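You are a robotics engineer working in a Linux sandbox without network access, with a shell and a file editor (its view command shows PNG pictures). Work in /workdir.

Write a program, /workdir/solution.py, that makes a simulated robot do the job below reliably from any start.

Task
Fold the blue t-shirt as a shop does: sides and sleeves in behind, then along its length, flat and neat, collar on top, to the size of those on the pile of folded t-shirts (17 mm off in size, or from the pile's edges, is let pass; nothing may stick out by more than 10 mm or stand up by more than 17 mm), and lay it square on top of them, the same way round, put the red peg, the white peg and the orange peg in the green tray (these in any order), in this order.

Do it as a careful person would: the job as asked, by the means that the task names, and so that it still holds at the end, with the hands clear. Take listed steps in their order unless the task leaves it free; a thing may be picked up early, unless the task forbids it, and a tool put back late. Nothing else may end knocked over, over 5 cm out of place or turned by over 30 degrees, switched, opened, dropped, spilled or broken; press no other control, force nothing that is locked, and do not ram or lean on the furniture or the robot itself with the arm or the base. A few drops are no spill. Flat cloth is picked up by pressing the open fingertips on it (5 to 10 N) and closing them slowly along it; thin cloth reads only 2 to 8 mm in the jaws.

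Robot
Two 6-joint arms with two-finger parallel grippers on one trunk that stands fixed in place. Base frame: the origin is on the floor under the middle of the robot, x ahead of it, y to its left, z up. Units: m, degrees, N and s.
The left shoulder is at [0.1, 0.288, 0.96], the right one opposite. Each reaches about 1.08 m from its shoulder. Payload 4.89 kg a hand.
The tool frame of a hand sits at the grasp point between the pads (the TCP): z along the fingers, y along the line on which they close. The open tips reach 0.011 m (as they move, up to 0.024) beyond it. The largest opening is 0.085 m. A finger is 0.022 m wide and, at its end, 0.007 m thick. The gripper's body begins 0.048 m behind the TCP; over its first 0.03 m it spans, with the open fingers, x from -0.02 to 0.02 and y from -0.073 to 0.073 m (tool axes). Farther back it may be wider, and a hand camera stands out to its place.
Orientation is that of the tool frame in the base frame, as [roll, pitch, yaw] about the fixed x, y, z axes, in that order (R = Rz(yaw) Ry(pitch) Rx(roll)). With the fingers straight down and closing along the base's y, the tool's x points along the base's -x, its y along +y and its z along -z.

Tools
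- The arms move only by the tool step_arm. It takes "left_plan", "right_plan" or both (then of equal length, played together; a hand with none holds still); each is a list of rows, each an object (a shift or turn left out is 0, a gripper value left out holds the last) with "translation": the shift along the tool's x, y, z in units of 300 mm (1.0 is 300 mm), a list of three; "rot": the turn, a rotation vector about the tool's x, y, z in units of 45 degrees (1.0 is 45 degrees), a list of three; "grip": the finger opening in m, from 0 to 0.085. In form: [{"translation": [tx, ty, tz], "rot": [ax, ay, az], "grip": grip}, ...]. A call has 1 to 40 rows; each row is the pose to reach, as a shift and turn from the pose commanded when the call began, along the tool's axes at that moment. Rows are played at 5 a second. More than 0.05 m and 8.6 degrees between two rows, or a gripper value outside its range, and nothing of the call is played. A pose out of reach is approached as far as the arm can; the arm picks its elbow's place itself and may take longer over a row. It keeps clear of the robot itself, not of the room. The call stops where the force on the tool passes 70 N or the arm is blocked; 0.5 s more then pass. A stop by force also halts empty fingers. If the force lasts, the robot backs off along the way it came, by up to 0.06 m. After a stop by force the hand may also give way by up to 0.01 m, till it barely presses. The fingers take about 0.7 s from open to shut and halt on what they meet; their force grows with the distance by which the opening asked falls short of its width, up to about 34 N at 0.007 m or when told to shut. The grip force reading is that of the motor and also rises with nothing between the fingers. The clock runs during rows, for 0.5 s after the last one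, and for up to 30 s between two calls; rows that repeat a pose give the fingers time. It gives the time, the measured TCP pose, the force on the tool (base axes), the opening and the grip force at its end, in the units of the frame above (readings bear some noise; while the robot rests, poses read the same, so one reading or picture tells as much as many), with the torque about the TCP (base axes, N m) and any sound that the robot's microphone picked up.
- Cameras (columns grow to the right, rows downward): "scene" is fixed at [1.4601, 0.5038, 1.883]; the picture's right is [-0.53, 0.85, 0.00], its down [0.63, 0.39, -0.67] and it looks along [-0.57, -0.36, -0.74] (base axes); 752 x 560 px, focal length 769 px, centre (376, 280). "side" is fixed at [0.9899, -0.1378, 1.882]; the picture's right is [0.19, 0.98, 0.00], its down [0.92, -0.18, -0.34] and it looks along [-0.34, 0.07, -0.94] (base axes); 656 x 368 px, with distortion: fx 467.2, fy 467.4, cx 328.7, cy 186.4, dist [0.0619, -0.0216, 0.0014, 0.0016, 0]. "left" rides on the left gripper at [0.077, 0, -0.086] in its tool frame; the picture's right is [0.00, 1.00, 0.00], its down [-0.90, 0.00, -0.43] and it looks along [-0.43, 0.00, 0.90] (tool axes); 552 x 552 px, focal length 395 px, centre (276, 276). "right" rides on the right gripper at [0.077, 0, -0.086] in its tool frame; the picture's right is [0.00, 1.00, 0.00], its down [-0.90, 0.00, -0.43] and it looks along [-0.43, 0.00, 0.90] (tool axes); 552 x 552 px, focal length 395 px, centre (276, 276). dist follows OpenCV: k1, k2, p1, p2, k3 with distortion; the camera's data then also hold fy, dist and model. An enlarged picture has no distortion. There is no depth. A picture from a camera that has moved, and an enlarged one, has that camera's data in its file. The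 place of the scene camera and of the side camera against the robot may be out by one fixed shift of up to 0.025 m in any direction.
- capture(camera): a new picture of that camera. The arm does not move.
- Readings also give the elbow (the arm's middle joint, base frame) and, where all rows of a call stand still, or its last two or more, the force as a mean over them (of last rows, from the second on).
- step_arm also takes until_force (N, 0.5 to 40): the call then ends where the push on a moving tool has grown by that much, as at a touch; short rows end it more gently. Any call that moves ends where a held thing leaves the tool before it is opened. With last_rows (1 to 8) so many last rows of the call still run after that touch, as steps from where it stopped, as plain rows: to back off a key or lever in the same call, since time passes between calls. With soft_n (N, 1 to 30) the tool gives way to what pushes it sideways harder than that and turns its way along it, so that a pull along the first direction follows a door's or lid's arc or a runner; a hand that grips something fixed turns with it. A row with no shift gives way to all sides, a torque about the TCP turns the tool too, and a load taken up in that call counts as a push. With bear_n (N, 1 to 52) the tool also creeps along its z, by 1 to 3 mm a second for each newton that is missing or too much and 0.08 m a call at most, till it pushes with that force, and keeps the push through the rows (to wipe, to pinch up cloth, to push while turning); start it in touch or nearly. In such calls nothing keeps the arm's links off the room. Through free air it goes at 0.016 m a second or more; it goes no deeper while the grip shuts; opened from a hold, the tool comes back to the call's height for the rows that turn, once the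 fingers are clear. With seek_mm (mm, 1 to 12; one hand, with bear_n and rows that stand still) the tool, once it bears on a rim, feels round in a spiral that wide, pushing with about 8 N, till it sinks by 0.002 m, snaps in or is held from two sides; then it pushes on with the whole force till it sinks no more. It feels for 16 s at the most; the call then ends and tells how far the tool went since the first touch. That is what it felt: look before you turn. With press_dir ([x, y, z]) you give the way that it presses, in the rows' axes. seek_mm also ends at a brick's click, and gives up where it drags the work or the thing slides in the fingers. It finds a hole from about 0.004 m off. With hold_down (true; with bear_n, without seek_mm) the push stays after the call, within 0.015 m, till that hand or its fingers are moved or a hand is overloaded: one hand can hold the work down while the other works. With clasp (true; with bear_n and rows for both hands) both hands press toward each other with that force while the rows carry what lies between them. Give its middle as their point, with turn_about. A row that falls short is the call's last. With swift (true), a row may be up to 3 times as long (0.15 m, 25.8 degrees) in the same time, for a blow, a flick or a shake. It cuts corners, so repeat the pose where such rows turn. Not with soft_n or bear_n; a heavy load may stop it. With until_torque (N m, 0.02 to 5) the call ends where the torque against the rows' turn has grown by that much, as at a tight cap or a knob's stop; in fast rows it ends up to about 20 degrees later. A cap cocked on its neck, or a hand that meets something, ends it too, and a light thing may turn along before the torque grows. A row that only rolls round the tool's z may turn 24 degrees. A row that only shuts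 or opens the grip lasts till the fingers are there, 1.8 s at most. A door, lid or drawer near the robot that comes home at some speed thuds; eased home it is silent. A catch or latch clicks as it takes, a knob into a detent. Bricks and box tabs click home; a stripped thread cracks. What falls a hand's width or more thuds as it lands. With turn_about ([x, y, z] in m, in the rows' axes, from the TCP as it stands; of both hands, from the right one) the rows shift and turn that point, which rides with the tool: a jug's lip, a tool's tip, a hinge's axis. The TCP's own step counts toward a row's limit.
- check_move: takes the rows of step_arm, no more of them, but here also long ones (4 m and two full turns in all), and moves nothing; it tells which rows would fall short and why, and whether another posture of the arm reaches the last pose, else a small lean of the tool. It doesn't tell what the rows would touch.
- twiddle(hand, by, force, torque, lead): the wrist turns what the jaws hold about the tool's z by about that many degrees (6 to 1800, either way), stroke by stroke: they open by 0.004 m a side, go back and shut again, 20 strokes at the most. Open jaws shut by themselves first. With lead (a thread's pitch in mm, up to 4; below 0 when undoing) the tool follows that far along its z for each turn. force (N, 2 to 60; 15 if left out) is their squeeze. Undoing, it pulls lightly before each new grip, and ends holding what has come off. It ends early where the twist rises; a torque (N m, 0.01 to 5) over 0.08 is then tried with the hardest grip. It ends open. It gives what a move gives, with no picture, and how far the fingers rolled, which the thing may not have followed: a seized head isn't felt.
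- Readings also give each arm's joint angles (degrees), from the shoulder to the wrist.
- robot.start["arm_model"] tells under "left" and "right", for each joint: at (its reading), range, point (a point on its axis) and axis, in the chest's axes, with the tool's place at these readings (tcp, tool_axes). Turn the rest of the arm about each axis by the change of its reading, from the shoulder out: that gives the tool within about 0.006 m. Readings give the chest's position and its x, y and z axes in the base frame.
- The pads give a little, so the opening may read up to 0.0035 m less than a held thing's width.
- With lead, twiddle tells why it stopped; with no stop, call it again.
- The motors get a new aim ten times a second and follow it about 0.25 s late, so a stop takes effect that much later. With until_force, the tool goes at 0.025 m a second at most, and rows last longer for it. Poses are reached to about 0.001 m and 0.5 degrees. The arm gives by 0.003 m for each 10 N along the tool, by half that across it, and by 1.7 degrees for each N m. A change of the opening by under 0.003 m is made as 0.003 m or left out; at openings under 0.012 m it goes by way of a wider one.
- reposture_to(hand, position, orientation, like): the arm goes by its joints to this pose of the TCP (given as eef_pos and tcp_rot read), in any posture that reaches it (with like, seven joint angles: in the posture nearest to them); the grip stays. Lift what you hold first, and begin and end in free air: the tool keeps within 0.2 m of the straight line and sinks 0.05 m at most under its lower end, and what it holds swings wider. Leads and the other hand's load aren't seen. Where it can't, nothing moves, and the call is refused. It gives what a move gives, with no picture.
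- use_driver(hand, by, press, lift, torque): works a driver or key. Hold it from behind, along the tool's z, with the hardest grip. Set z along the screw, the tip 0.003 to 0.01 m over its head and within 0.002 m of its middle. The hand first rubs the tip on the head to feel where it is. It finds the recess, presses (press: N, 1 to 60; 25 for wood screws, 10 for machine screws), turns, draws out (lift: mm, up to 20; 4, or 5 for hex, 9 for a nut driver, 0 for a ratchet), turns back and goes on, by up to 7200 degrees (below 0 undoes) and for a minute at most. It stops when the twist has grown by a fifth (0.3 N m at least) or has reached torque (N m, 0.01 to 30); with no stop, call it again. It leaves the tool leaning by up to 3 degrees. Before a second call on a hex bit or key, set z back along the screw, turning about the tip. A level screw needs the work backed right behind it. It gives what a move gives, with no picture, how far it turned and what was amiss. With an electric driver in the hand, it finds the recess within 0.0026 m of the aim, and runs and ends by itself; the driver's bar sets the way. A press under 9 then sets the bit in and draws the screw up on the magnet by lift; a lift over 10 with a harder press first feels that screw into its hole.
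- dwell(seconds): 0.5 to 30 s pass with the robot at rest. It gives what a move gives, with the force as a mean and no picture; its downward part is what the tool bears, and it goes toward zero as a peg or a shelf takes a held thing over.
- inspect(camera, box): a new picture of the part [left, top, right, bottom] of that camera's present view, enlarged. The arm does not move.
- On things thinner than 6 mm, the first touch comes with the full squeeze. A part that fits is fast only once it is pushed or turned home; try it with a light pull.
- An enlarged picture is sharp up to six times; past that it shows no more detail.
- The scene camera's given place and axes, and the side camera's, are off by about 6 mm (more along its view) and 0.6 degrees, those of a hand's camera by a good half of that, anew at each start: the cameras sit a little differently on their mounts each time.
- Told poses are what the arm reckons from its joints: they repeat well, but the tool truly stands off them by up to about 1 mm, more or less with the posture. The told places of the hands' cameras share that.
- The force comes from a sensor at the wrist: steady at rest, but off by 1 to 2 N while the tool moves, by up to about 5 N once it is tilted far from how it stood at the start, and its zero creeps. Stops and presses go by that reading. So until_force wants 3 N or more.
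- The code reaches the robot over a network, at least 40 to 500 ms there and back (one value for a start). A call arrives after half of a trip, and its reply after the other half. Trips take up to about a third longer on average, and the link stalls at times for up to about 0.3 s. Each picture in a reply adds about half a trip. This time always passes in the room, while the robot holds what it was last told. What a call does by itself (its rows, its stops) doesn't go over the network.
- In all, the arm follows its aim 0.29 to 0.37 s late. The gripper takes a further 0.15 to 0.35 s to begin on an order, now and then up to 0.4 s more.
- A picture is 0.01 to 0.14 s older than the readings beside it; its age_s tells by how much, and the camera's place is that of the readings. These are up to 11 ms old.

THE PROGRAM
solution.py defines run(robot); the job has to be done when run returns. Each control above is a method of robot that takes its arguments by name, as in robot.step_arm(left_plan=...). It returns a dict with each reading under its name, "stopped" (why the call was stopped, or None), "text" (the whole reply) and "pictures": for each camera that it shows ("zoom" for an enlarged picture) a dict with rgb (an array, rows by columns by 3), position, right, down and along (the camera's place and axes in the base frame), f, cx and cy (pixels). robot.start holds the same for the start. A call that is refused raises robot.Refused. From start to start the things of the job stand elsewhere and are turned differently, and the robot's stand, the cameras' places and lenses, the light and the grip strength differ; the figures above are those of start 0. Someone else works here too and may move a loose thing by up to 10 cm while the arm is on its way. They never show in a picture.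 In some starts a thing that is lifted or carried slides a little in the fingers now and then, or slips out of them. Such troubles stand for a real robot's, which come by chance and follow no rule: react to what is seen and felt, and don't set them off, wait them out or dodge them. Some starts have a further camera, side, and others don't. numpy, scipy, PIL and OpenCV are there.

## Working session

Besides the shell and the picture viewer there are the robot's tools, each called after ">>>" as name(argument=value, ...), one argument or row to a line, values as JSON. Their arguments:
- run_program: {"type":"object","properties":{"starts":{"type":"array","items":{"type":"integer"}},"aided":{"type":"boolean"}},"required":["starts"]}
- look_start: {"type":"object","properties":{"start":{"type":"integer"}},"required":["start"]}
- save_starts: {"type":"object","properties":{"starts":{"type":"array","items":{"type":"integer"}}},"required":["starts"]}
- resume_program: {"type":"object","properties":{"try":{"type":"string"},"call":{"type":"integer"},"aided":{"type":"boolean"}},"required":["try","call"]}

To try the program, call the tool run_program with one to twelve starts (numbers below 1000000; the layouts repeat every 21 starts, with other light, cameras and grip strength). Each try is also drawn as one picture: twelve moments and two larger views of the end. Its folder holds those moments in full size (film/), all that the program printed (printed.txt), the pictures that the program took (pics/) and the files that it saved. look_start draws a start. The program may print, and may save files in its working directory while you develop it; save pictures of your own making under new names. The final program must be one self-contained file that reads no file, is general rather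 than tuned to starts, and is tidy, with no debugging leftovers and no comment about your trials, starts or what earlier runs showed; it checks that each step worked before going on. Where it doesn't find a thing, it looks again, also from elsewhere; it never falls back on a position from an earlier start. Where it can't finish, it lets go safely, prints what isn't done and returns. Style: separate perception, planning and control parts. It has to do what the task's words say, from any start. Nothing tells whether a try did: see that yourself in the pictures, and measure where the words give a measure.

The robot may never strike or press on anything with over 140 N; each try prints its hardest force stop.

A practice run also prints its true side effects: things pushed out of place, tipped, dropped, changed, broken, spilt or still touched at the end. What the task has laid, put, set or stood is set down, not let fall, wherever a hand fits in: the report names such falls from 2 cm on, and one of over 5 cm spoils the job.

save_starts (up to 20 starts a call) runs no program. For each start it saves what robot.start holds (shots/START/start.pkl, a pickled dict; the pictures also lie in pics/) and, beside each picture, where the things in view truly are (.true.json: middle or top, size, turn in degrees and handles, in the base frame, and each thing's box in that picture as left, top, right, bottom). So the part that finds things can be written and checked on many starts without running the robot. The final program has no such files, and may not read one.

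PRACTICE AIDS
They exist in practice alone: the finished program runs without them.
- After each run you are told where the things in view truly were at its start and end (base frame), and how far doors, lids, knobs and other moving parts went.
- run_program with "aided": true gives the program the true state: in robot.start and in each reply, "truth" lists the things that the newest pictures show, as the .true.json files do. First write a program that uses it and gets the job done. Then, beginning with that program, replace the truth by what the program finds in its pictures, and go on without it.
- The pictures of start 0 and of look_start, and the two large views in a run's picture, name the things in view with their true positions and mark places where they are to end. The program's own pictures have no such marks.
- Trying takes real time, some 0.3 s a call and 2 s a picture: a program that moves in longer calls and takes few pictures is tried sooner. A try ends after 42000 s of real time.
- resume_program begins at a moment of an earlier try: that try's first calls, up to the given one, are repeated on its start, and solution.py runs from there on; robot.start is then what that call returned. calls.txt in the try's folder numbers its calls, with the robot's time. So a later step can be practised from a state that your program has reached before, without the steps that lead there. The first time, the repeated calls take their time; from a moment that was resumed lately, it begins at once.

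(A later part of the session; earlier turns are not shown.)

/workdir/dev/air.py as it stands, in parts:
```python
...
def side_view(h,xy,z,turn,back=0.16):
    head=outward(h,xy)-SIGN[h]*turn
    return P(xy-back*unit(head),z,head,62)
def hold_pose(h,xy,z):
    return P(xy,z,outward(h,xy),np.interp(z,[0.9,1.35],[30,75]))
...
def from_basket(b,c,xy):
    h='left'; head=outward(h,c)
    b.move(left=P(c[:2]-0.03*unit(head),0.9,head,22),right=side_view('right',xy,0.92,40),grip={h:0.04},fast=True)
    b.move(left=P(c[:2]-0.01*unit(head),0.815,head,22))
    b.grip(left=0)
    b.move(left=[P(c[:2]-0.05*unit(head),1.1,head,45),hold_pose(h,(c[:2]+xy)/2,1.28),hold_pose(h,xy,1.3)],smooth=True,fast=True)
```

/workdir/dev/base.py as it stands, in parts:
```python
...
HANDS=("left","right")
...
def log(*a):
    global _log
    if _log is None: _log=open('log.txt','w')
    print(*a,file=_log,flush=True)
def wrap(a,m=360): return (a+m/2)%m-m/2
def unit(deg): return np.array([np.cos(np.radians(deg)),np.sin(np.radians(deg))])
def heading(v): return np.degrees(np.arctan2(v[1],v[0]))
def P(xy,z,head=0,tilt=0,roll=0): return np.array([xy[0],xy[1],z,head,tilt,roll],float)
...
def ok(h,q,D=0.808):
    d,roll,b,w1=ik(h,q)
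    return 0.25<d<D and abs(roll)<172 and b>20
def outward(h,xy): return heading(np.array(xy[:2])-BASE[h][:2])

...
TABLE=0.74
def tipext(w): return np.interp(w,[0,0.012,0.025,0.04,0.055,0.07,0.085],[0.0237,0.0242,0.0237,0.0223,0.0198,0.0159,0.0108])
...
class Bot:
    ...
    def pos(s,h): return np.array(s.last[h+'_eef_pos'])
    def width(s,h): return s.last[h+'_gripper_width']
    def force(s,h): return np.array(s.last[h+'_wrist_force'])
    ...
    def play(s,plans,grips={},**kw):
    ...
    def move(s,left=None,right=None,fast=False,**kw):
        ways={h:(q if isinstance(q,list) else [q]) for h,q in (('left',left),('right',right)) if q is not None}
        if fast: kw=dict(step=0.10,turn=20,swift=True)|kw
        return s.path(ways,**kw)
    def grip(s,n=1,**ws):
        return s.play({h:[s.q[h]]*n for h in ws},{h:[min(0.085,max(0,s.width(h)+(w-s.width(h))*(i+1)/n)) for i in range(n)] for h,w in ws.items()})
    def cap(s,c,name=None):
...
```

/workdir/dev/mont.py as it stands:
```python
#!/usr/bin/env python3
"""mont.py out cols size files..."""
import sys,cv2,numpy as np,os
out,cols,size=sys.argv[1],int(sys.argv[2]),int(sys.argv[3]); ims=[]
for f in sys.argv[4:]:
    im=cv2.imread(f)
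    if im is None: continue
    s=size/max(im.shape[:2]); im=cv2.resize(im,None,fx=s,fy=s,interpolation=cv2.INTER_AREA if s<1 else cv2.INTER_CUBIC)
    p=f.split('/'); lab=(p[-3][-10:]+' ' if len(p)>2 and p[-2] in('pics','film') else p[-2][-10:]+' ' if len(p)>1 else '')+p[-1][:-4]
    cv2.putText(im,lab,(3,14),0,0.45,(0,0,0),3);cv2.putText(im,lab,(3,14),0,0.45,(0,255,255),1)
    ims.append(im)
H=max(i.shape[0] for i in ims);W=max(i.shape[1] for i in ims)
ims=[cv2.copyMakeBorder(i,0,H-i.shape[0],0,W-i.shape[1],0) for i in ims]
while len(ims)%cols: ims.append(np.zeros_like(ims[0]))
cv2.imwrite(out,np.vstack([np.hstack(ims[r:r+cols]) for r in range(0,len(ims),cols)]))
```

View /workdir/tmp/a.png

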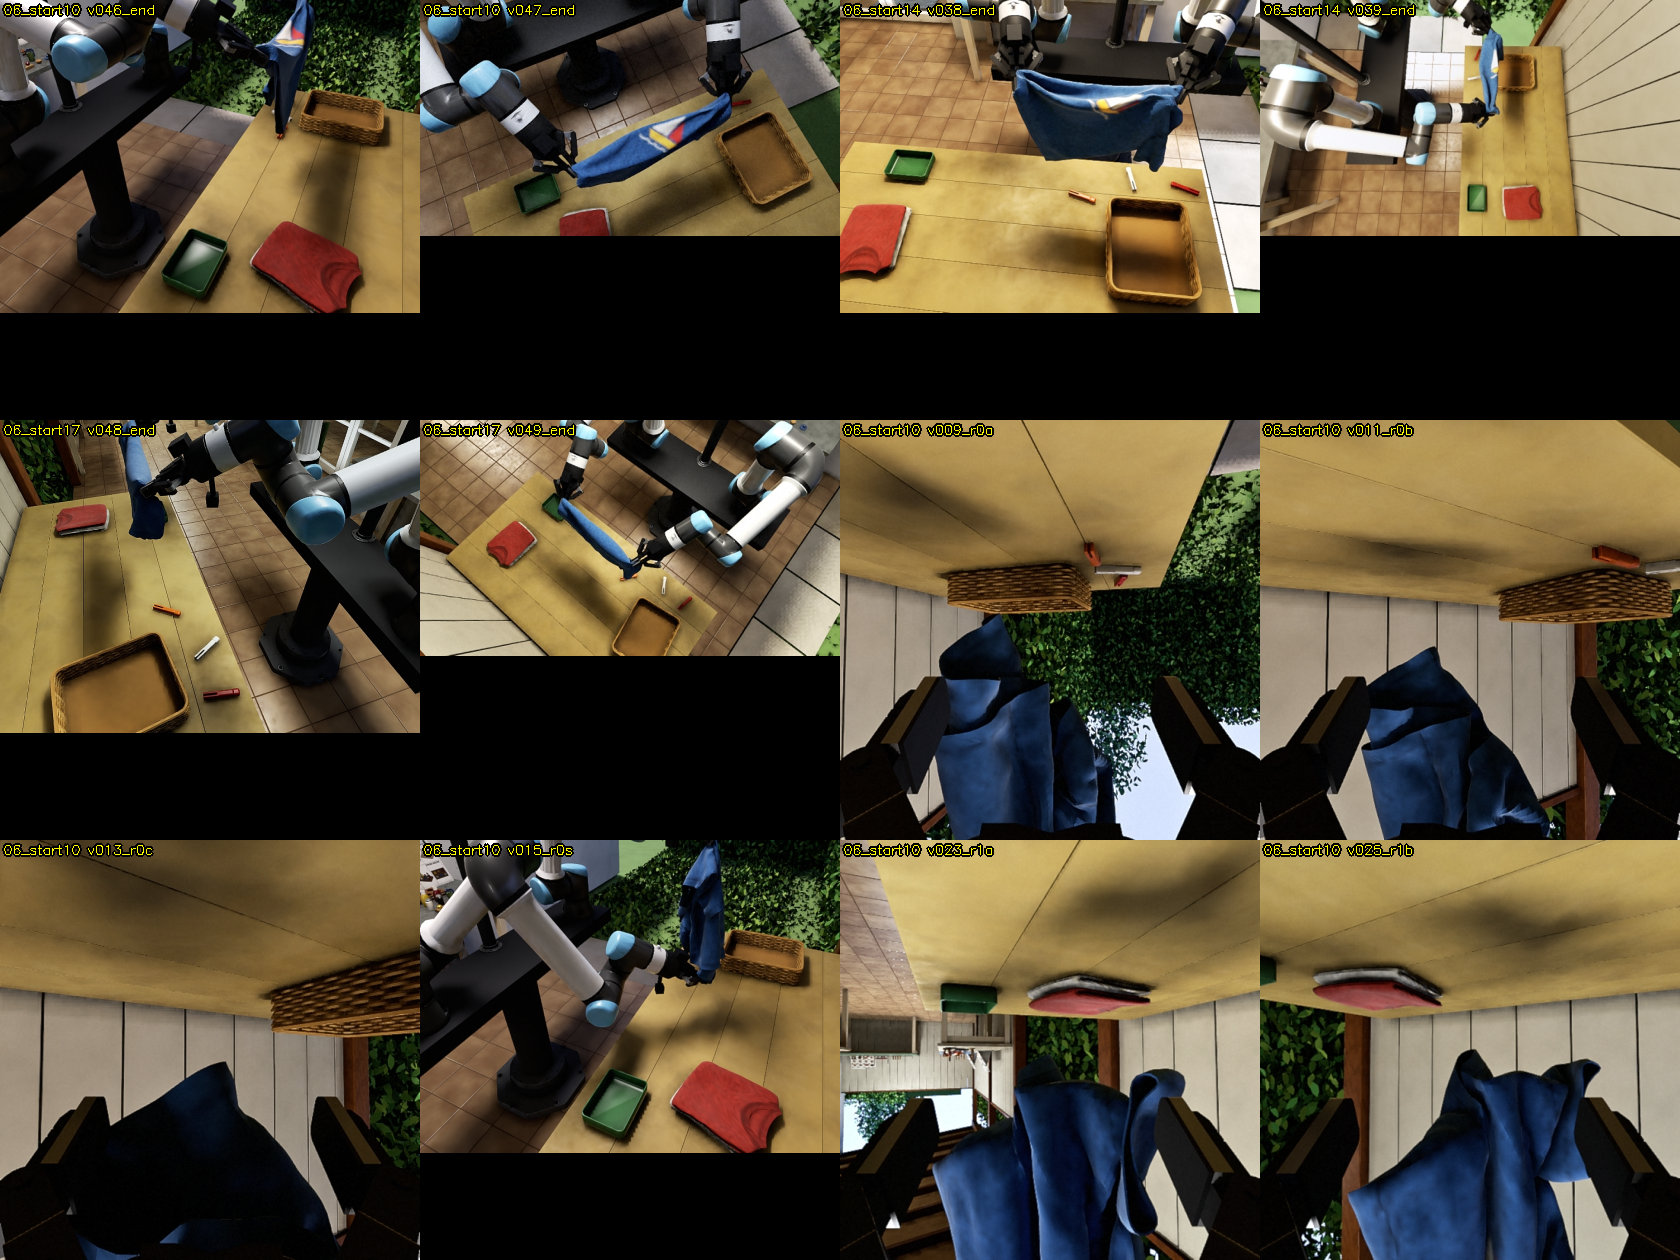

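```bash
cd /workdir; for s in 17 2; do echo == $s; head -34 runs/006_start$s/log.txt | sed 's/real [0-9]*(+[0-9]*)//; s/top.*//' | cut -c1-170 | sed -n '8,26p'; done; dev/mont.py tmp/a.png 4 400 runs/006_start17/v*_r0[abcs].png runs/006_start2/v*_r0[abcs].png
```

```text
== 17
  #6 t=11.9(+1.8,2r)  l [ 0.72  -0.07   1.201] [-37.  60.   0.] err 0.5 0.3 F [-0.8 -2.2 -1.4] w 0.002 gf 27.5  
   #7 TRUTH right r0a own [[0.784, -0.072, 0.805], [0.739, -0.135, 0.875], [0.753, -0.13, 1.043], [0.709, -0.02, 0.885]] neck [0.694, -0.139, 1.095] open 0.12 
lowest [ 0.776 -0.093  0.795]
  #8 t=13.6(+1.7,2r)  l [ 0.719 -0.069  1.277] [-37.  68.   0.] err 1.3 0.3 F [ 0.  -2.5 -1.6] w 0.002 gf 27.7  
   #9 TRUTH right r0a own [[0.789, -0.08, 0.884], [0.743, -0.14, 0.955], [0.755, -0.133, 1.123], [0.717, -0.021, 0.962]] neck [0.695, -0.138, 1.172] open 0.11 
lowest [ 0.705 -0.064  0.936]
  #10 t=15.3(+1.7,2r)  l [ 0.72 -0.07  1.21] [-37.  61.   0.] err 0.4 0.3 F [-0.9 -1.7 -0.9] w 0.002 gf 27.5  
  #11 t=16.8(+1.5,2r)  r [ 0.579 -0.145  0.957] [28. 62.  0.] err 0.7 0.2 F [1.1 2.1 2. ] w 0.0851 gf 0.1  
   #12 TRUTH right r0b own [[0.783, -0.073, 0.814], [0.737, -0.134, 0.884], [0.751, -0.13, 1.052], [0.711, -0.016, 0.894]] neck [0.693, -0.136, 1.103] open 0.12 
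lowest 3d [ 0.656 -0.148  0.89 ] length 0.3200986105040595 [ 0.736 -0.1    0.817]
  #13 t=19.9(+3.1,4r)  r [ 0.653 -0.15   0.913] [28. 62.  0.] err 0.5 0.1 F [1.3 2.4 2. ] w 0.0851 gf 0.1  
   #14 TRUTH right r0c own [[0.782, -0.073, 0.814], [0.738, -0.135, 0.884], [0.752, -0.13, 1.052], [0.711, -0.017, 0.894]] neck [0.693, -0.137, 1.103] open 0.11 
  #15 t=22.5(+2.6,1r)  r [ 0.653 -0.15   0.913] [28. 62.  0.] err 0.4 0.1 F [1.2 2.8 2. ] w 0.0 gf 22.9  
   #16 TRUTH scene r0s own [[0.783, -0.073, 0.814], [0.738, -0.135, 0.884], [0.752, -0.13, 1.052], [0.711, -0.017, 0.894]] neck [0.693, -0.137, 1.103] open 0.11 
  #17 t=25.9(+3.4,10r)  l [0.72  0.033 1.125] [-30.  52.   0.] err 0.3 0.3 F [-0.5 -1.5 -0.9] w 0.002 gf 27.6  
  #17 t=25.9(+3.4,10r)  r [ 0.72  -0.173  1.298] [21. 70.  0.] err 0.9 0.3 F [1.4 3.1 1.9] w 0.0 gf 22.2  
  #18 t=27.5(+1.6,1r)  l [0.72  0.033 1.125] [-30.  52.   0.] err 0.6 0.3 F [-0.6 -1.4 -0.3] w 0.0504 gf 0.0  
  #19 t=29.6(+2.1,5r)  l [0.682 0.086 0.92 ] [-77.  62.   0.] err 0.8 0.2 F [ 1.  -2.4 -2.2] w 0.0851 gf 0.1  
  #19 t=29.6(+2.1,5r)  r [ 0.721 -0.069  1.42 ] [28. 75.  0.] err 0.9 0.2 F [1.4 2.7 2.2] w 0.0 gf 22.8  
== 2
  #6 t=15.9(+2.5,3r)  l [ 0.72  -0.02   1.181] [-34.  58.   0.] err 0.9 0.2 F [2.8 1.9 1. ] w 0.0053 gf 32.7  
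   #7 TRUTH right r0a own [[0.782, 0.0, 0.801], [0.725, -0.07, 0.872], [0.702, -0.032, 1.046], [0.721, 0.024, 0.876]] neck [0.653, -0.034, 1.102] open 0.12 
lowest [ 0.809 -0.05   0.846]
  #8 t=18.3(+2.4,2r)  r [ 0.584 -0.103  0.866] [31. 62.  0.] err 0.5 0.2 F [-1.6 -0.8  3. ] w 0.0853 gf 0.2  
   #9 TRUTH right r0b own [[0.779, 0.003, 0.802], [0.723, -0.067, 0.872], [0.701, -0.031, 1.046], [0.72, 0.027, 0.877]] neck [0.653, -0.032, 1.101] open 0.12 
lowest 3d [0.908 0.074 0.802] length 0.3802829479176376 [ 0.726 -0.03   0.808]
  #10 t=22.0(+3.7,9r)  r [0.904 0.072 0.827] [31. 62.  0.] err 1.3 0.2 F [-3.1 -1.   4.9] w 0.0853 gf 0.3  
   #11 TRUTH right r0c own [[0.916, 0.068, 0.842], [0.846, -0.005, 0.893], [0.722, -0.024, 1.041], [0.785, 0.058, 0.889]] neck [0.661, -0.038, 1.091] open 0.2 
  #12 t=26.0(+4.0,1r)  r [0.905 0.072 0.825] [31. 62.  0.] err 1.0 0.2 F [-2.2 -0.9  2.8] w 0.0 gf 26.3  
   #13 TRUTH scene r0s own [[0.887, 0.057, 0.858], [0.795, -0.04, 0.871], [0.719, -0.026, 1.041], [0.746, 0.048, 0.88]] neck [0.652, -0.039, 1.099] open 0.19 
  #14 t=30.7(+4.7,15r)  l [0.721 0.103 1.108] [-26.  51.   0.] err 0.8 0.2 F [2.3 1.9 0.9] w 0.0047 gf 32.6  
  #14 t=30.7(+4.7,15r)  r [ 0.72  -0.141  1.314] [23. 71.  0.] err 1.1 0.2 F [-2.9 -1.5  4.2] w 0.0 gf 25.9  
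  #15 t=32.8(+2.1,1r)  l [0.721 0.103 1.108] [-26.  51.   0.] err 1.0 0.2 F [2.1 1.3 1.8] w 0.0505 gf 0.1  
  #16 t=34.9(+2.1,5r)  l [0.675 0.135 0.92 ] [-74.  62.   0.] err 1.0 0.3 F [2.2 1.6 0.3] w 0.0853 gf 0.0  
  #16 t=34.9(+2.1,5r)  r [ 0.72  -0.019  1.42 ] [31. 75.  0.] err 0.6 0.4 F [-2.5 -0.3  4.1] w 0.0 gf 26.3  
   #17 TRUTH left r1a own [[0.762, 0.104, 0.742], [0.763, 0.036, 0.741], [0.714, 0.089, 0.741], [0.72, 0.192, 0.741]] neck [0.623, 0.08, 0.734] open 0.19 
lowest [0.891 0.03  0.686]
  #18 t=37.1(+2.2,2r)  r [ 0.72  -0.02   1.499] [31. 75.  0.] err 0.7 0.5 F [-2.5 -0.6  3.6] w 0.0 gf 26.5  
   #19 TRUTH left r1a own [[0.762, 0.104, 0.742], [0.763, 0.036, 0.741], [0.714, 0.089, 0.741], [0.72, 0.192, 0.741]] neck [0.623, 0.08, 0.734] open 0.19 
```

View /workdir/tmp/a.png

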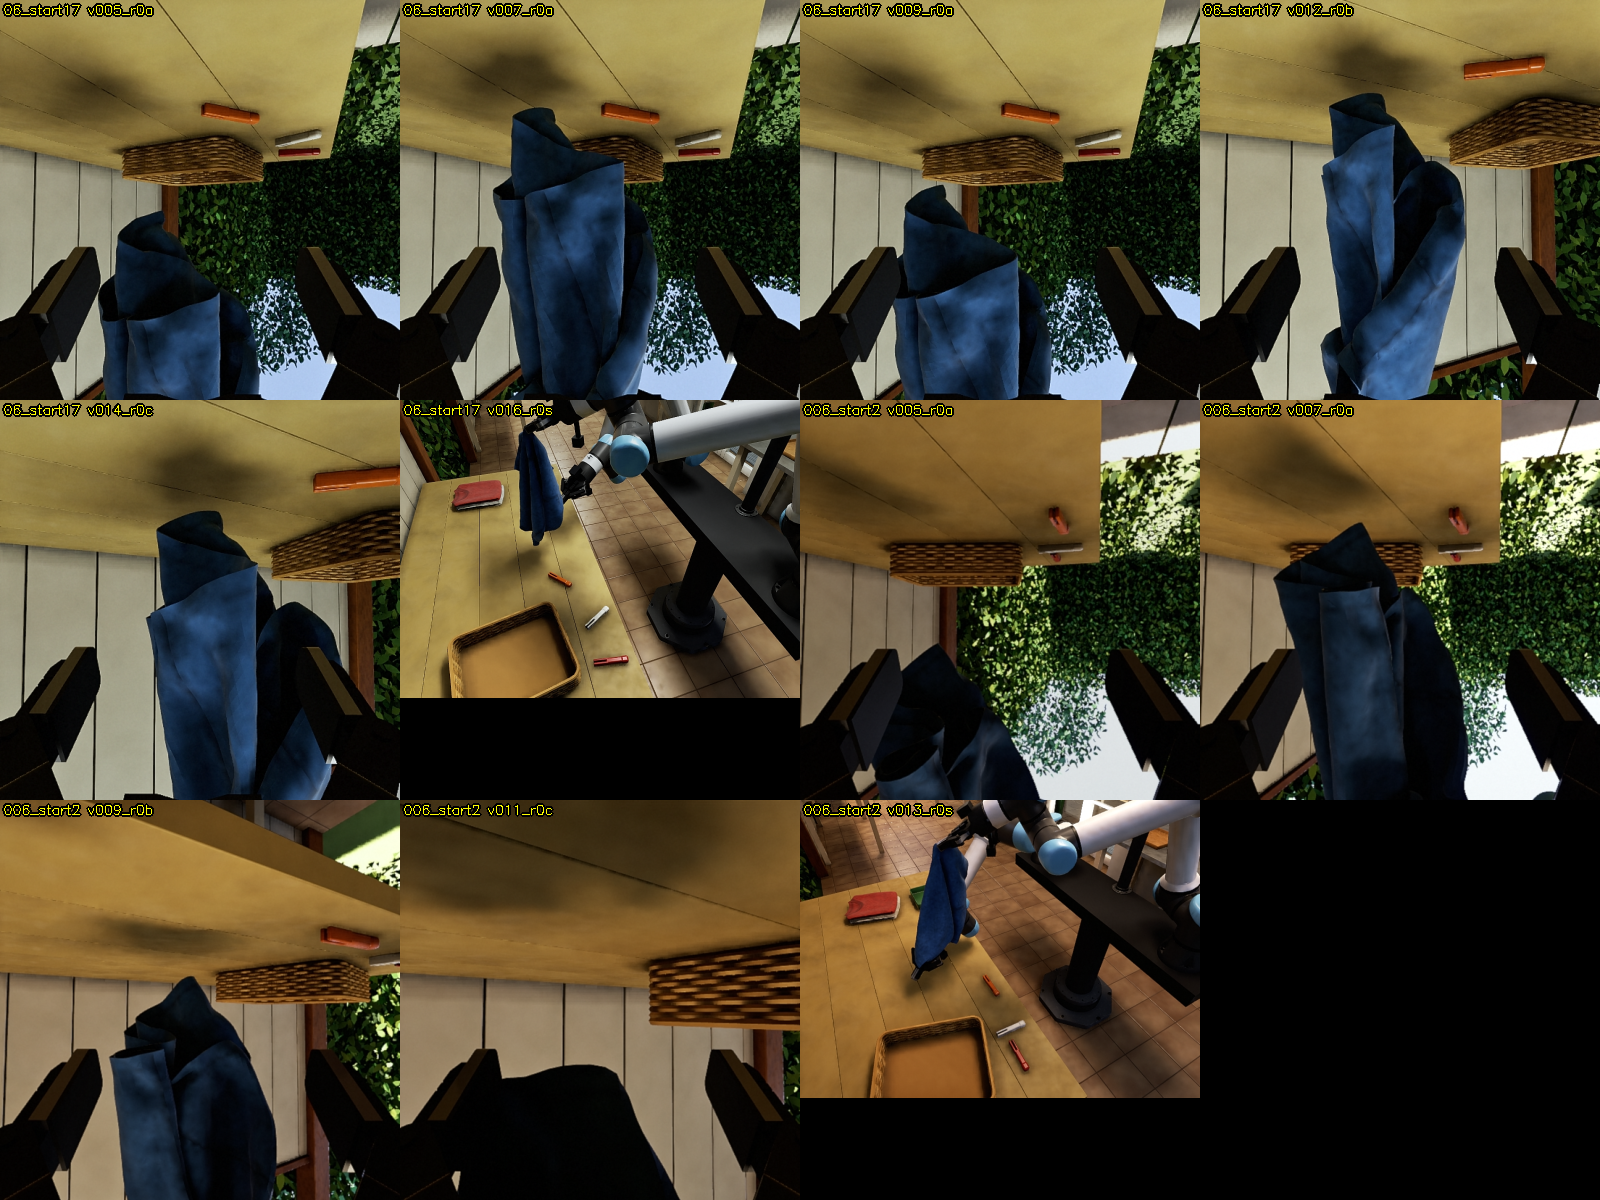

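```bash
cd /workdir/dev; cat > tab.py <<'EOF'
def table_pose(h,xy,close,z=0.0,w=0.04,tilt=None,D=0.80,prefer=None):
    """fingertips level at xy, z above the table, closing along the heading `close`"""
    out=outward(h,xy); best=None
    for head in (out+wrap(close-90-out,180),):
        for t in ([tilt] if tilt is not None else range(0,31,3)):
            q=tip_pose(xy,z,head,t,w)
            if ok(h,q,D) and ok(h,q+[0,0,0.05,0,0,0],D+0.008): return q
    if tilt is not None: return q
    d=wrap(close-90-out,180)
    if abs(d)<6: log('!! no table pose',h,xy); return q
    return table_pose(h,xy,close-np.sign(d)*5,z,w,None,D)
def tip_pose(xy,z,head,t,w=0.0,roll=0):
    e=tipext(w); a=np.radians(t)
    return P(np.array(xy[:2])-e*np.sin(a)*unit(head),TABLE+z+e*np.cos(a)+0.011*abs(np.sin(a)),head,t,roll)
def up(q,dz): return q+np.array([0,0,dz,0,0,0])
def pinch(b,w=0.04,press=0.001,mode=0,**qs):
    b.move(**{h:[up(q,0.05)] for h,q in qs.items()},grip={h:w for h in qs},fast=True)
    b.move(**{h:[up(q,0.012),up(q,0.004),up(q,-press)] for h,q in qs.items()})
    if mode==0: b.grip(**{h:0 for h in qs})
    else: b.play({h:[up(q,-press+0.0004*i) for i in range(1,6)] for h,q in qs.items()},{h:[w*0.75,w*0.5,w*0.25,0,0] for h in qs})
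def look_pose(h,xy,z=1.2):
    head=outward(h,xy)
    return P(np.array(xy)-(z-TABLE)*0.3*unit(head),z,head,0)
def own(b): return np.array(b.truth['blue t-shirt']['own_corners'])
EOF
cat > e4.py <<'EOF'
def run(robot):
    b=Bot(robot)
    c=np.array(b.truth['blue t-shirt']['centre']); tx,ty=b.truth['peg dish']['top'][:2]
    mode=int(c[1]*1000)%2; log('mode',mode)
    edge=tx-0.1; yc=ty+0.42
    xy=np.array([0.75,yc])
    from_basket(b,c,xy)
    b.move(right=side_view('right',xy,0.93,0),fast=True,hold=3)
    b.cap('right'); o=own(b); i=int(np.argmin(o[:2,2])); X=o[i]; L=np.linalg.norm(b.pos('left')-X)
    head=b.q['right'][3]; q=P(X,X[2]+0.018,head,62); pre=q.copy(); pre[:2]-=0.07*unit(head)
    b.move(right=[pre,q]); b.grip(right=0)
    if b.width('right')<0.001: return
    L-=0.02
    def both(x,z,tilt,half): return dict(left=P([x,yc+half],z,outward('left',[x,yc+half]),tilt),right=P([x,yc-half],z,outward('right',[x,yc-half]),tilt))
    def seq(*ps): return {h:[p[h] for p in ps] for h in HANDS}
    b.move(left=[hold_pose('left',xy+[0.03,0.13],1.25),both(0.86,1.1,50,L/2)['left']],right=[hold_pose('right',xy+[0.03,-0.13],0.99),both(0.86,1.1,50,L/2)['right']],smooth=True,fast=True,step=0.07)
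    b.cap('scene','str')
    b.move(**seq(both(0.88,1.0,40,L/2),both(0.8,0.88,30,L/2),both(edge+0.1,0.79,20,L/2),both(edge+0.06,0.775,15,L/2)),smooth=True,fast=True,step=0.07)
    b.grip(left=0.04)
    b.move(left=[up(b.q['left'],0.08),look_pose('left',[0.8,yc+0.05])],grip={'left':0.06},fast=True)
    b.cap('left','diag'); o=own(b); X=o[1-i]
    d=np.array(b.truth['blue t-shirt']['centre'])[:2]-X[:2]; d/=np.linalg.norm(d)
    pinch(b,mode=mode,left=table_pose('left',X[:2]+0.015*d,heading(d)+90))
    b.cap('left','pinched')
    if b.width('left')<0.001: return
    W=0.22
    b.move(left=[up(b.q['left'],0.15),both(0.84,1.2,55,W/2)['left']],right=[up(b.q['right'],0.15)+[0.05,0,0,0,0,0],both(0.84,1.2,55,W/2)['right']],smooth=True,fast=True,step=0.07)
    for W in (0.24,0.26,0.28,0.30,0.32,0.34):
        f0=b.force('left')-b.force('right')
        b.move(**both(0.84,1.2,55,W/2))
        b.cap('scene',f'w{W}'); o=own(b); log('W',W,np.linalg.norm(o[0]-o[1]),f0,b.force('left')-b.force('right'))
        if abs((b.force('left')-b.force('right')-f0)[1])>3: break
    W-=0.01
    b.move(**seq(both(0.92,1.13,50,W/2),both(0.9,1.0,40,W/2),both(0.8,0.88,30,W/2),both(edge+0.1,0.79,20,W/2),both(edge+0.03,0.772,15,W/2)),smooth=True,fast=True,step=0.07)
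    b.grip(left=0.04,right=0.04)
    b.move(left=[up(b.q['left'],0.08),look_pose('left',[0.8,yc+0.05])],right=[up(b.q['right'],0.08),P([0.5,yc-0.35],1.0)],grip={'left':0.085},fast=True)
    b.cap('left','flat'); robot.dwell(seconds=2); b.move(left=up(b.q['left'],-0.1)); b.cap('left','flat')
EOF
cat base.py air.py tab.py e4.py > ../solution.py
```

```text
(no output)
```

>>> run_program(
  starts=[10,18,17,9],
  aided=true,
)

```text
start 10: the program ran to its end; ended at 56 s after 28 calls; force stops 0; side effects: none; picture: runs/007_start10/film.png
truly, at the start (base frame, m): blue t-shirt middle [0.903, 0.449, 0.775], its own corners (two of the hem, then the upper outer ends) [[0.952, 0.431, 0.747], [0.886, 0.434, 0.747], [0.818, 0.426, 0.747], [0.967, 0.489, 0.747]], the middle of its top edge [0.848, 0.462, 0.768], 20% lying open; red peg middle [0.681, 0.488, 0.748], turned 77.0 degrees; peg dish top [0.68, -0.39, 0.744], turned -90.0 degrees; white peg middle [0.679, 0.384, 0.748], turned -22.0 degrees; orange peg middle [0.715, 0.27, 0.748], turned -90.0 degrees
truly, at the end (base frame, m): blue t-shirt middle [0.773, 0.022, 0.755], its own corners (two of the hem, then the upper outer ends) [[0.65, -0.018, 0.756], [0.621, 0.01, 0.742], [0.82, 0.062, 0.745], [0.87, -0.088, 0.746]], the middle of its top edge [0.932, 0.058, 0.746], 50% lying open; red peg middle [0.681, 0.488, 0.748], turned 77.0 degrees; peg dish top [0.68, -0.39, 0.744], turned -90.0 degrees; white peg middle [0.679, 0.384, 0.748], turned -22.0 degrees; orange peg middle [0.704, 0.271, 0.748], turned -110.0 degrees; green tray middle [0.68, -0.39, 0.757], turned -90.0 degrees

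start 18: the program ran to its end; ended at 51 s after 28 calls; force stops 0; side effects: none; picture: runs/007_start18/film.png
truly, at the start (base frame, m): blue t-shirt middle [0.876, 0.43, 0.775], its own corners (two of the hem, then the upper outer ends) [[0.921, 0.403, 0.747], [0.857, 0.418, 0.747], [0.789, 0.422, 0.747], [0.947, 0.458, 0.747]], the middle of its top edge [0.824, 0.453, 0.768], 20% lying open; red peg middle [0.645, 0.436, 0.748], turned 163.0 degrees; peg dish top [0.68, -0.39, 0.744], turned -90.0 degrees; white peg middle [0.645, 0.377, 0.748], turned 8.0 degrees; orange peg middle [0.683, 0.153, 0.748], turned -135.0 degrees; wicker basket middle [0.877, 0.425, 0.775], turned -9.0 degrees
truly, at the end (base frame, m): blue t-shirt middle [0.77, 0.034, 0.755], its own corners (two of the hem, then the upper outer ends) [[0.624, -0.102, 0.745], [0.682, 0.068, 0.763], [0.772, 0.121, 0.741], [0.855, -0.09, 0.741]], the middle of its top edge [0.862, 0.068, 0.744], 49% lying open; red peg middle [0.645, 0.436, 0.748], turned 163.0 degrees; peg dish top [0.68, -0.39, 0.744], turned -90.0 degrees; white peg middle [0.645, 0.377, 0.748], turned 8.0 degrees; orange peg middle [0.666, 0.133, 0.749], turned -90.0 degrees; green tray middle [0.68, -0.39, 0.757], turned -90.0 degrees

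start 17: the program ran to its end; ended at 53 s after 28 calls; force stops 0; side effects: none; picture: runs/007_start17/film.png
truly, at the start (base frame, m): blue t-shirt middle [0.897, 0.342, 0.775], its own corners (two of the hem, then the upper outer ends) [[0.948, 0.329, 0.747], [0.882, 0.324, 0.747], [0.816, 0.309, 0.747], [0.956, 0.389, 0.747]], the middle of its top edge [0.841, 0.348, 0.768], 20% lying open; red peg middle [0.654, 0.402, 0.748], turned -11.0 degrees; peg dish top [0.68, -0.49, 0.744], turned -90.0 degrees; white peg middle [0.65, 0.263, 0.748], turned 30.0 degrees; orange peg middle [0.73, 0.083, 0.748], turned -49.0 degrees
truly, at the end (base frame, m): blue t-shirt middle [0.776, -0.094, 0.753], its own corners (two of the hem, then the upper outer ends) [[0.607, -0.21, 0.741], [0.591, 0.02, 0.744], [0.863, 0.057, 0.741], [0.832, -0.23, 0.741]], the middle of its top edge [0.868, -0.143, 0.742], 56% lying open; red peg middle [0.654, 0.402, 0.748], turned -11.0 degrees; peg dish top [0.68, -0.49, 0.744], turned -90.0 degrees; white peg middle [0.65, 0.263, 0.748], turned 30.0 degrees; orange peg middle [0.726, 0.083, 0.748], turned -50.0 degrees; green tray middle [0.68, -0.49, 0.757], turned -90.0 degrees

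start 9: the program ran to its end; ended at 53 s after 28 calls; force stops 0; side effects: none; picture: runs/007_start9/film.png
truly, at the start (base frame, m): blue t-shirt middle [0.905, 0.298, 0.775], its own corners (two of the hem, then the upper outer ends) [[0.95, 0.272, 0.747], [0.885, 0.285, 0.747], [0.817, 0.288, 0.747], [0.974, 0.327, 0.747]], the middle of its top edge [0.852, 0.319, 0.768], 20% lying open; red peg middle [0.675, 0.413, 0.748], turned -71.0 degrees; peg dish top [0.68, -0.49, 0.744], turned -90.0 degrees; white peg middle [0.664, 0.321, 0.748], turned 6.0 degrees; orange peg middle [0.662, 0.113, 0.748], turned -89.0 degrees; wicker basket middle [0.905, 0.292, 0.775], turned -7.0 degrees
truly, at the end (base frame, m): blue t-shirt middle [0.766, -0.052, 0.752], its own corners (two of the hem, then the upper outer ends) [[0.621, -0.172, 0.748], [0.59, -0.012, 0.759], [0.85, -0.019, 0.744], [0.866, -0.229, 0.741]], the middle of its top edge [0.887, -0.054, 0.742], 55% lying open; red peg middle [0.675, 0.413, 0.748], turned -71.0 degrees; peg dish top [0.68, -0.49, 0.744], turned -90.0 degrees; white peg middle [0.664, 0.321, 0.748], turned 6.0 degrees; orange peg middle [0.615, 0.122, 0.748], turned -117.0 degrees; green tray middle [0.68, -0.49, 0.757], turned -90.0 degrees
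```

```bash
cd /workdir; dev/mont.py tmp/a.png 4 480 runs/007_start{10,18,17,9}/v*_diag.png runs/007_start{10,18,17,9}/v*_flat.png;  cat runs/007_start10/log.txt | sed 's/top.*//' | grep -v 'TRUTH scene' | cut -c1-170; grep -h 'mode\|^W\|!!' runs/007_*/log.txt
```

```text
mode 1
  #1 t=1.8(+1.8,5r) real 2(+2) l [0.873 0.448 0.9  ] [ 2. 22.  0.] err 0.6 0.2 F [-0.2  0.2  0.2] w 0.0396 gf 0.0  
  #1 t=1.8(+1.8,5r) real 2(+2) r [ 0.703 -0.124  0.92 ] [73. 62.  0.] err 0.7 0.4 F [3.1 0.8 1.3] w 0.0852 gf 0.1  
  #2 t=3.0(+1.2,2r) real 22(+20) l [0.893 0.448 0.816] [ 2. 22.  0.] err 1.1 0.2 F [-0.1 -0.1  1.1] w 0.0396 gf 0.2  
  #3 t=8.8(+5.8,1r) real 125(+103) l [0.893 0.449 0.816] [ 2. 22.  0.] err 0.8 0.2 F [0.2 0.3 1. ] w 0.0028 gf 4.5  
  #4 t=12.4(+3.6,14r) real 148(+23) l [0.75  0.03  1.301] [-29.  70.   0.] err 0.8 0.1 F [-1.2  1.6 -1.3] w 0.0028 gf 5.0  
  #5 t=14.4(+2.0,5r) real 159(+10) r [ 0.616 -0.058  0.93 ] [33. 62.  0.] err 0.4 0.1 F [ 1.8 -2.1  0.3] w 0.0852 gf 0.1  
   #6 TRUTH right None own [[0.829, 0.034, 0.914], [0.755, -0.009, 0.974], [0.781, -0.025, 1.133], [0.745, 0.08, 0.991]] neck [0.721, -0.035, 1.196] open 0.13 
  #7 t=16.6(+2.2,6r) real 170(+10) r [0.828 0.034 0.932] [33. 62.  0.] err 0.9 0.2 F [ 0.6 -2.2 -0.9] w 0.0852 gf 0.0  
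  #8 t=21.4(+4.8,1r) real 198(+28) r [0.829 0.034 0.932] [33. 62.  0.] err 0.2 0.1 F [ 0.7 -2.1 -0.4] w 0.0024 gf 28.1  
  #9 t=24.0(+2.6,9r) real 221(+23) l [0.86  0.217 1.101] [-14.  50.   0.] err 0.6 0.3 F [-0.5  0.5 -0.2] w 0.0028 gf 5.0  
  #9 t=24.0(+2.6,9r) real 221(+23) r [ 0.86  -0.158  1.1  ] [18. 50.  0.] err 0.6 0.2 F [-0.2 -1.1 -1.2] w 0.0024 gf 27.5  
  #11 t=27.2(+3.2,11r) real 253(+30) l [0.64  0.217 0.776] [-19.  15.   0.] err 0.8 0.2 F [ 0.9 -0.2  1.8] w 0.0028 gf 4.8  
  #11 t=27.2(+3.2,11r) real 253(+30) r [ 0.64  -0.157  0.775] [24. 15.  0.] err 0.3 0.2 F [ 0.5 -0.2  1. ] w 0.0024 gf 28.4  
  #12 t=28.9(+1.7,1r) real 268(+15) l [0.64  0.217 0.776] [-19.  15.   0.] err 0.8 0.2 F [0.2 0.2 0.3] w 0.0396 gf 0.1  
  #13 t=30.8(+1.9,5r) real 282(+14) l [0.673 0.138 1.2  ] [-25.   0.   0.] err 1.7 0.2 F [ 0.3  0.1 -0.6] w 0.0596 gf 0.0  
   #14 TRUTH left diag own [[0.685, -0.15, 0.744], [0.682, -0.081, 0.741], [0.728, 0.17, 0.747], [0.858, 0.059, 0.743]] neck [0.709, 0.235, 0.743] open 0.41 
  #15 t=32.8(+2.0,5r) real 298(+14) l [ 0.683 -0.066  0.812] [-97.   0.   0.] err 0.5 0.2 F [ 0.3 -0.3 -0.2] w 0.0396 gf 0.0  
  #16 t=34.2(+1.4,3r) real 312(+14) l [ 0.684 -0.067  0.769] [-97.   0.   0.] err 7.8 0.2 F [-1.9  1.3 15.1] w 0.0412 gf 2.9  
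  #17 t=37.9(+3.7,5r) real 371(+59) l [ 0.684 -0.067  0.772] [-97.   0.   0.] err 8.4 0.2 F [-2.6  0.4 16.1] w 0.0088 gf 26.1  
   #18 TRUTH left pinched own [[0.684, -0.153, 0.747], [0.685, -0.084, 0.741], [0.727, 0.166, 0.747], [0.856, 0.05, 0.742]] neck [0.709, 0.234, 0.742] open 0.4 
  #19 t=42.4(+4.5,14r) real 423(+50) l [0.84 0.14 1.2 ] [-20.  55.   0.] err 0.5 0.2 F [-1.4 -1.  -0.6] w 0.0024 gf 27.6  
  #19 t=42.4(+4.5,14r) real 423(+50) r [ 0.84 -0.08  1.2 ] [24. 55.  0.] err 0.2 0.3 F [ 0.  -0.1 -1.5] w 0.0024 gf 27.7  
  #20 t=43.5(+1.1,1r) real 432(+8) l [0.839 0.148 1.2  ] [-19.  55.   0.] err 1.7 0.6 F [-0.7 -4.7 -0.2] w 0.0024 gf 28.1  
  #20 t=43.5(+1.1,1r) real 432(+8) r [ 0.84  -0.088  1.199] [23. 55.  0.] err 2.2 0.6 F [ 0.1  3.7 -0.8] w 0.0024 gf 27.4  
W 0.24 0.054945427471264706 [-1.4 -0.9  0.9] [-0.8 -8.4  0.6]
  #22 t=47.5(+4.0,15r) real 467(+33) l [0.611 0.144 0.774] [-27.  15.   0.] err 2.1 0.7 F [ 0.8 -4.5  1.5] w 0.0024 gf 28.0  
  #22 t=47.5(+4.0,15r) real 467(+33) r [ 0.61  -0.083  0.773] [31. 15.  0.] err 2.1 0.4 F [1.1 4.4 1.5] w 0.0024 gf 27.4  
  #23 t=49.7(+2.2,1r) real 483(+17) l [0.611 0.144 0.774] [-27.  15.   0.] err 2.3 0.8 F [0. 0. 0.] w 0.0404 gf 0.1  
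  #23 t=49.7(+2.2,1r) real 483(+17) r [ 0.61  -0.083  0.773] [31. 15.  0.] err 2.1 0.8 F [-0.4 -1.2  0.4] w 0.0404 gf 0.0  
  #24 t=51.8(+2.1,5r) real 495(+11) l [0.674 0.138 1.2  ] [-25.   0.   0.] err 1.0 0.2 F [-0.1 -0.1  0.3] w 0.0848 gf 0.0  
  #24 t=51.8(+2.1,5r) real 495(+11) r [ 0.499 -0.32   1.   ] [0. 0. 0.] err 0.8 0.2 F [-0.6 -1.   0.1] w 0.0404 gf 0.2  
   #25 TRUTH left flat own [[0.65, -0.018, 0.756], [0.621, 0.01, 0.742], [0.82, 0.062, 0.745], [0.87, -0.088, 0.746]] neck [0.932, 0.058, 0.746] open 0.5 
  #26 t=56.0(+4.2,3r) real 498(+1) l [0.674 0.138 1.101] [-25.   0.   0.] err 0.9 0.0 F [ 0.5 -0.1  0.3] w 0.0848 gf 0.1  
   #27 TRUTH left flat own [[0.65, -0.018, 0.756], [0.621, 0.01, 0.742], [0.82, 0.062, 0.745], [0.87, -0.088, 0.746]] neck [0.932, 0.058, 0.746] open 0.5 
mode 1
W 0.24 0.054945427471264706 [-1.4 -0.9  0.9] [-0.8 -8.4  0.6]
mode 0
W 0.24 0.2051365398947735 [ 0.2  2.6 -3.8] [-2.1 -4.6 -1.6]
mode 0
W 0.24 0.1737987341726055 [  0.2 -20.6   1.9] [ -0.7 -36.3   1.9]
mode 0
W 0.24 0.17368937791356154 [ -0.3 -39.1  -0.3] [ -1.3 -51.9   0.3]
```

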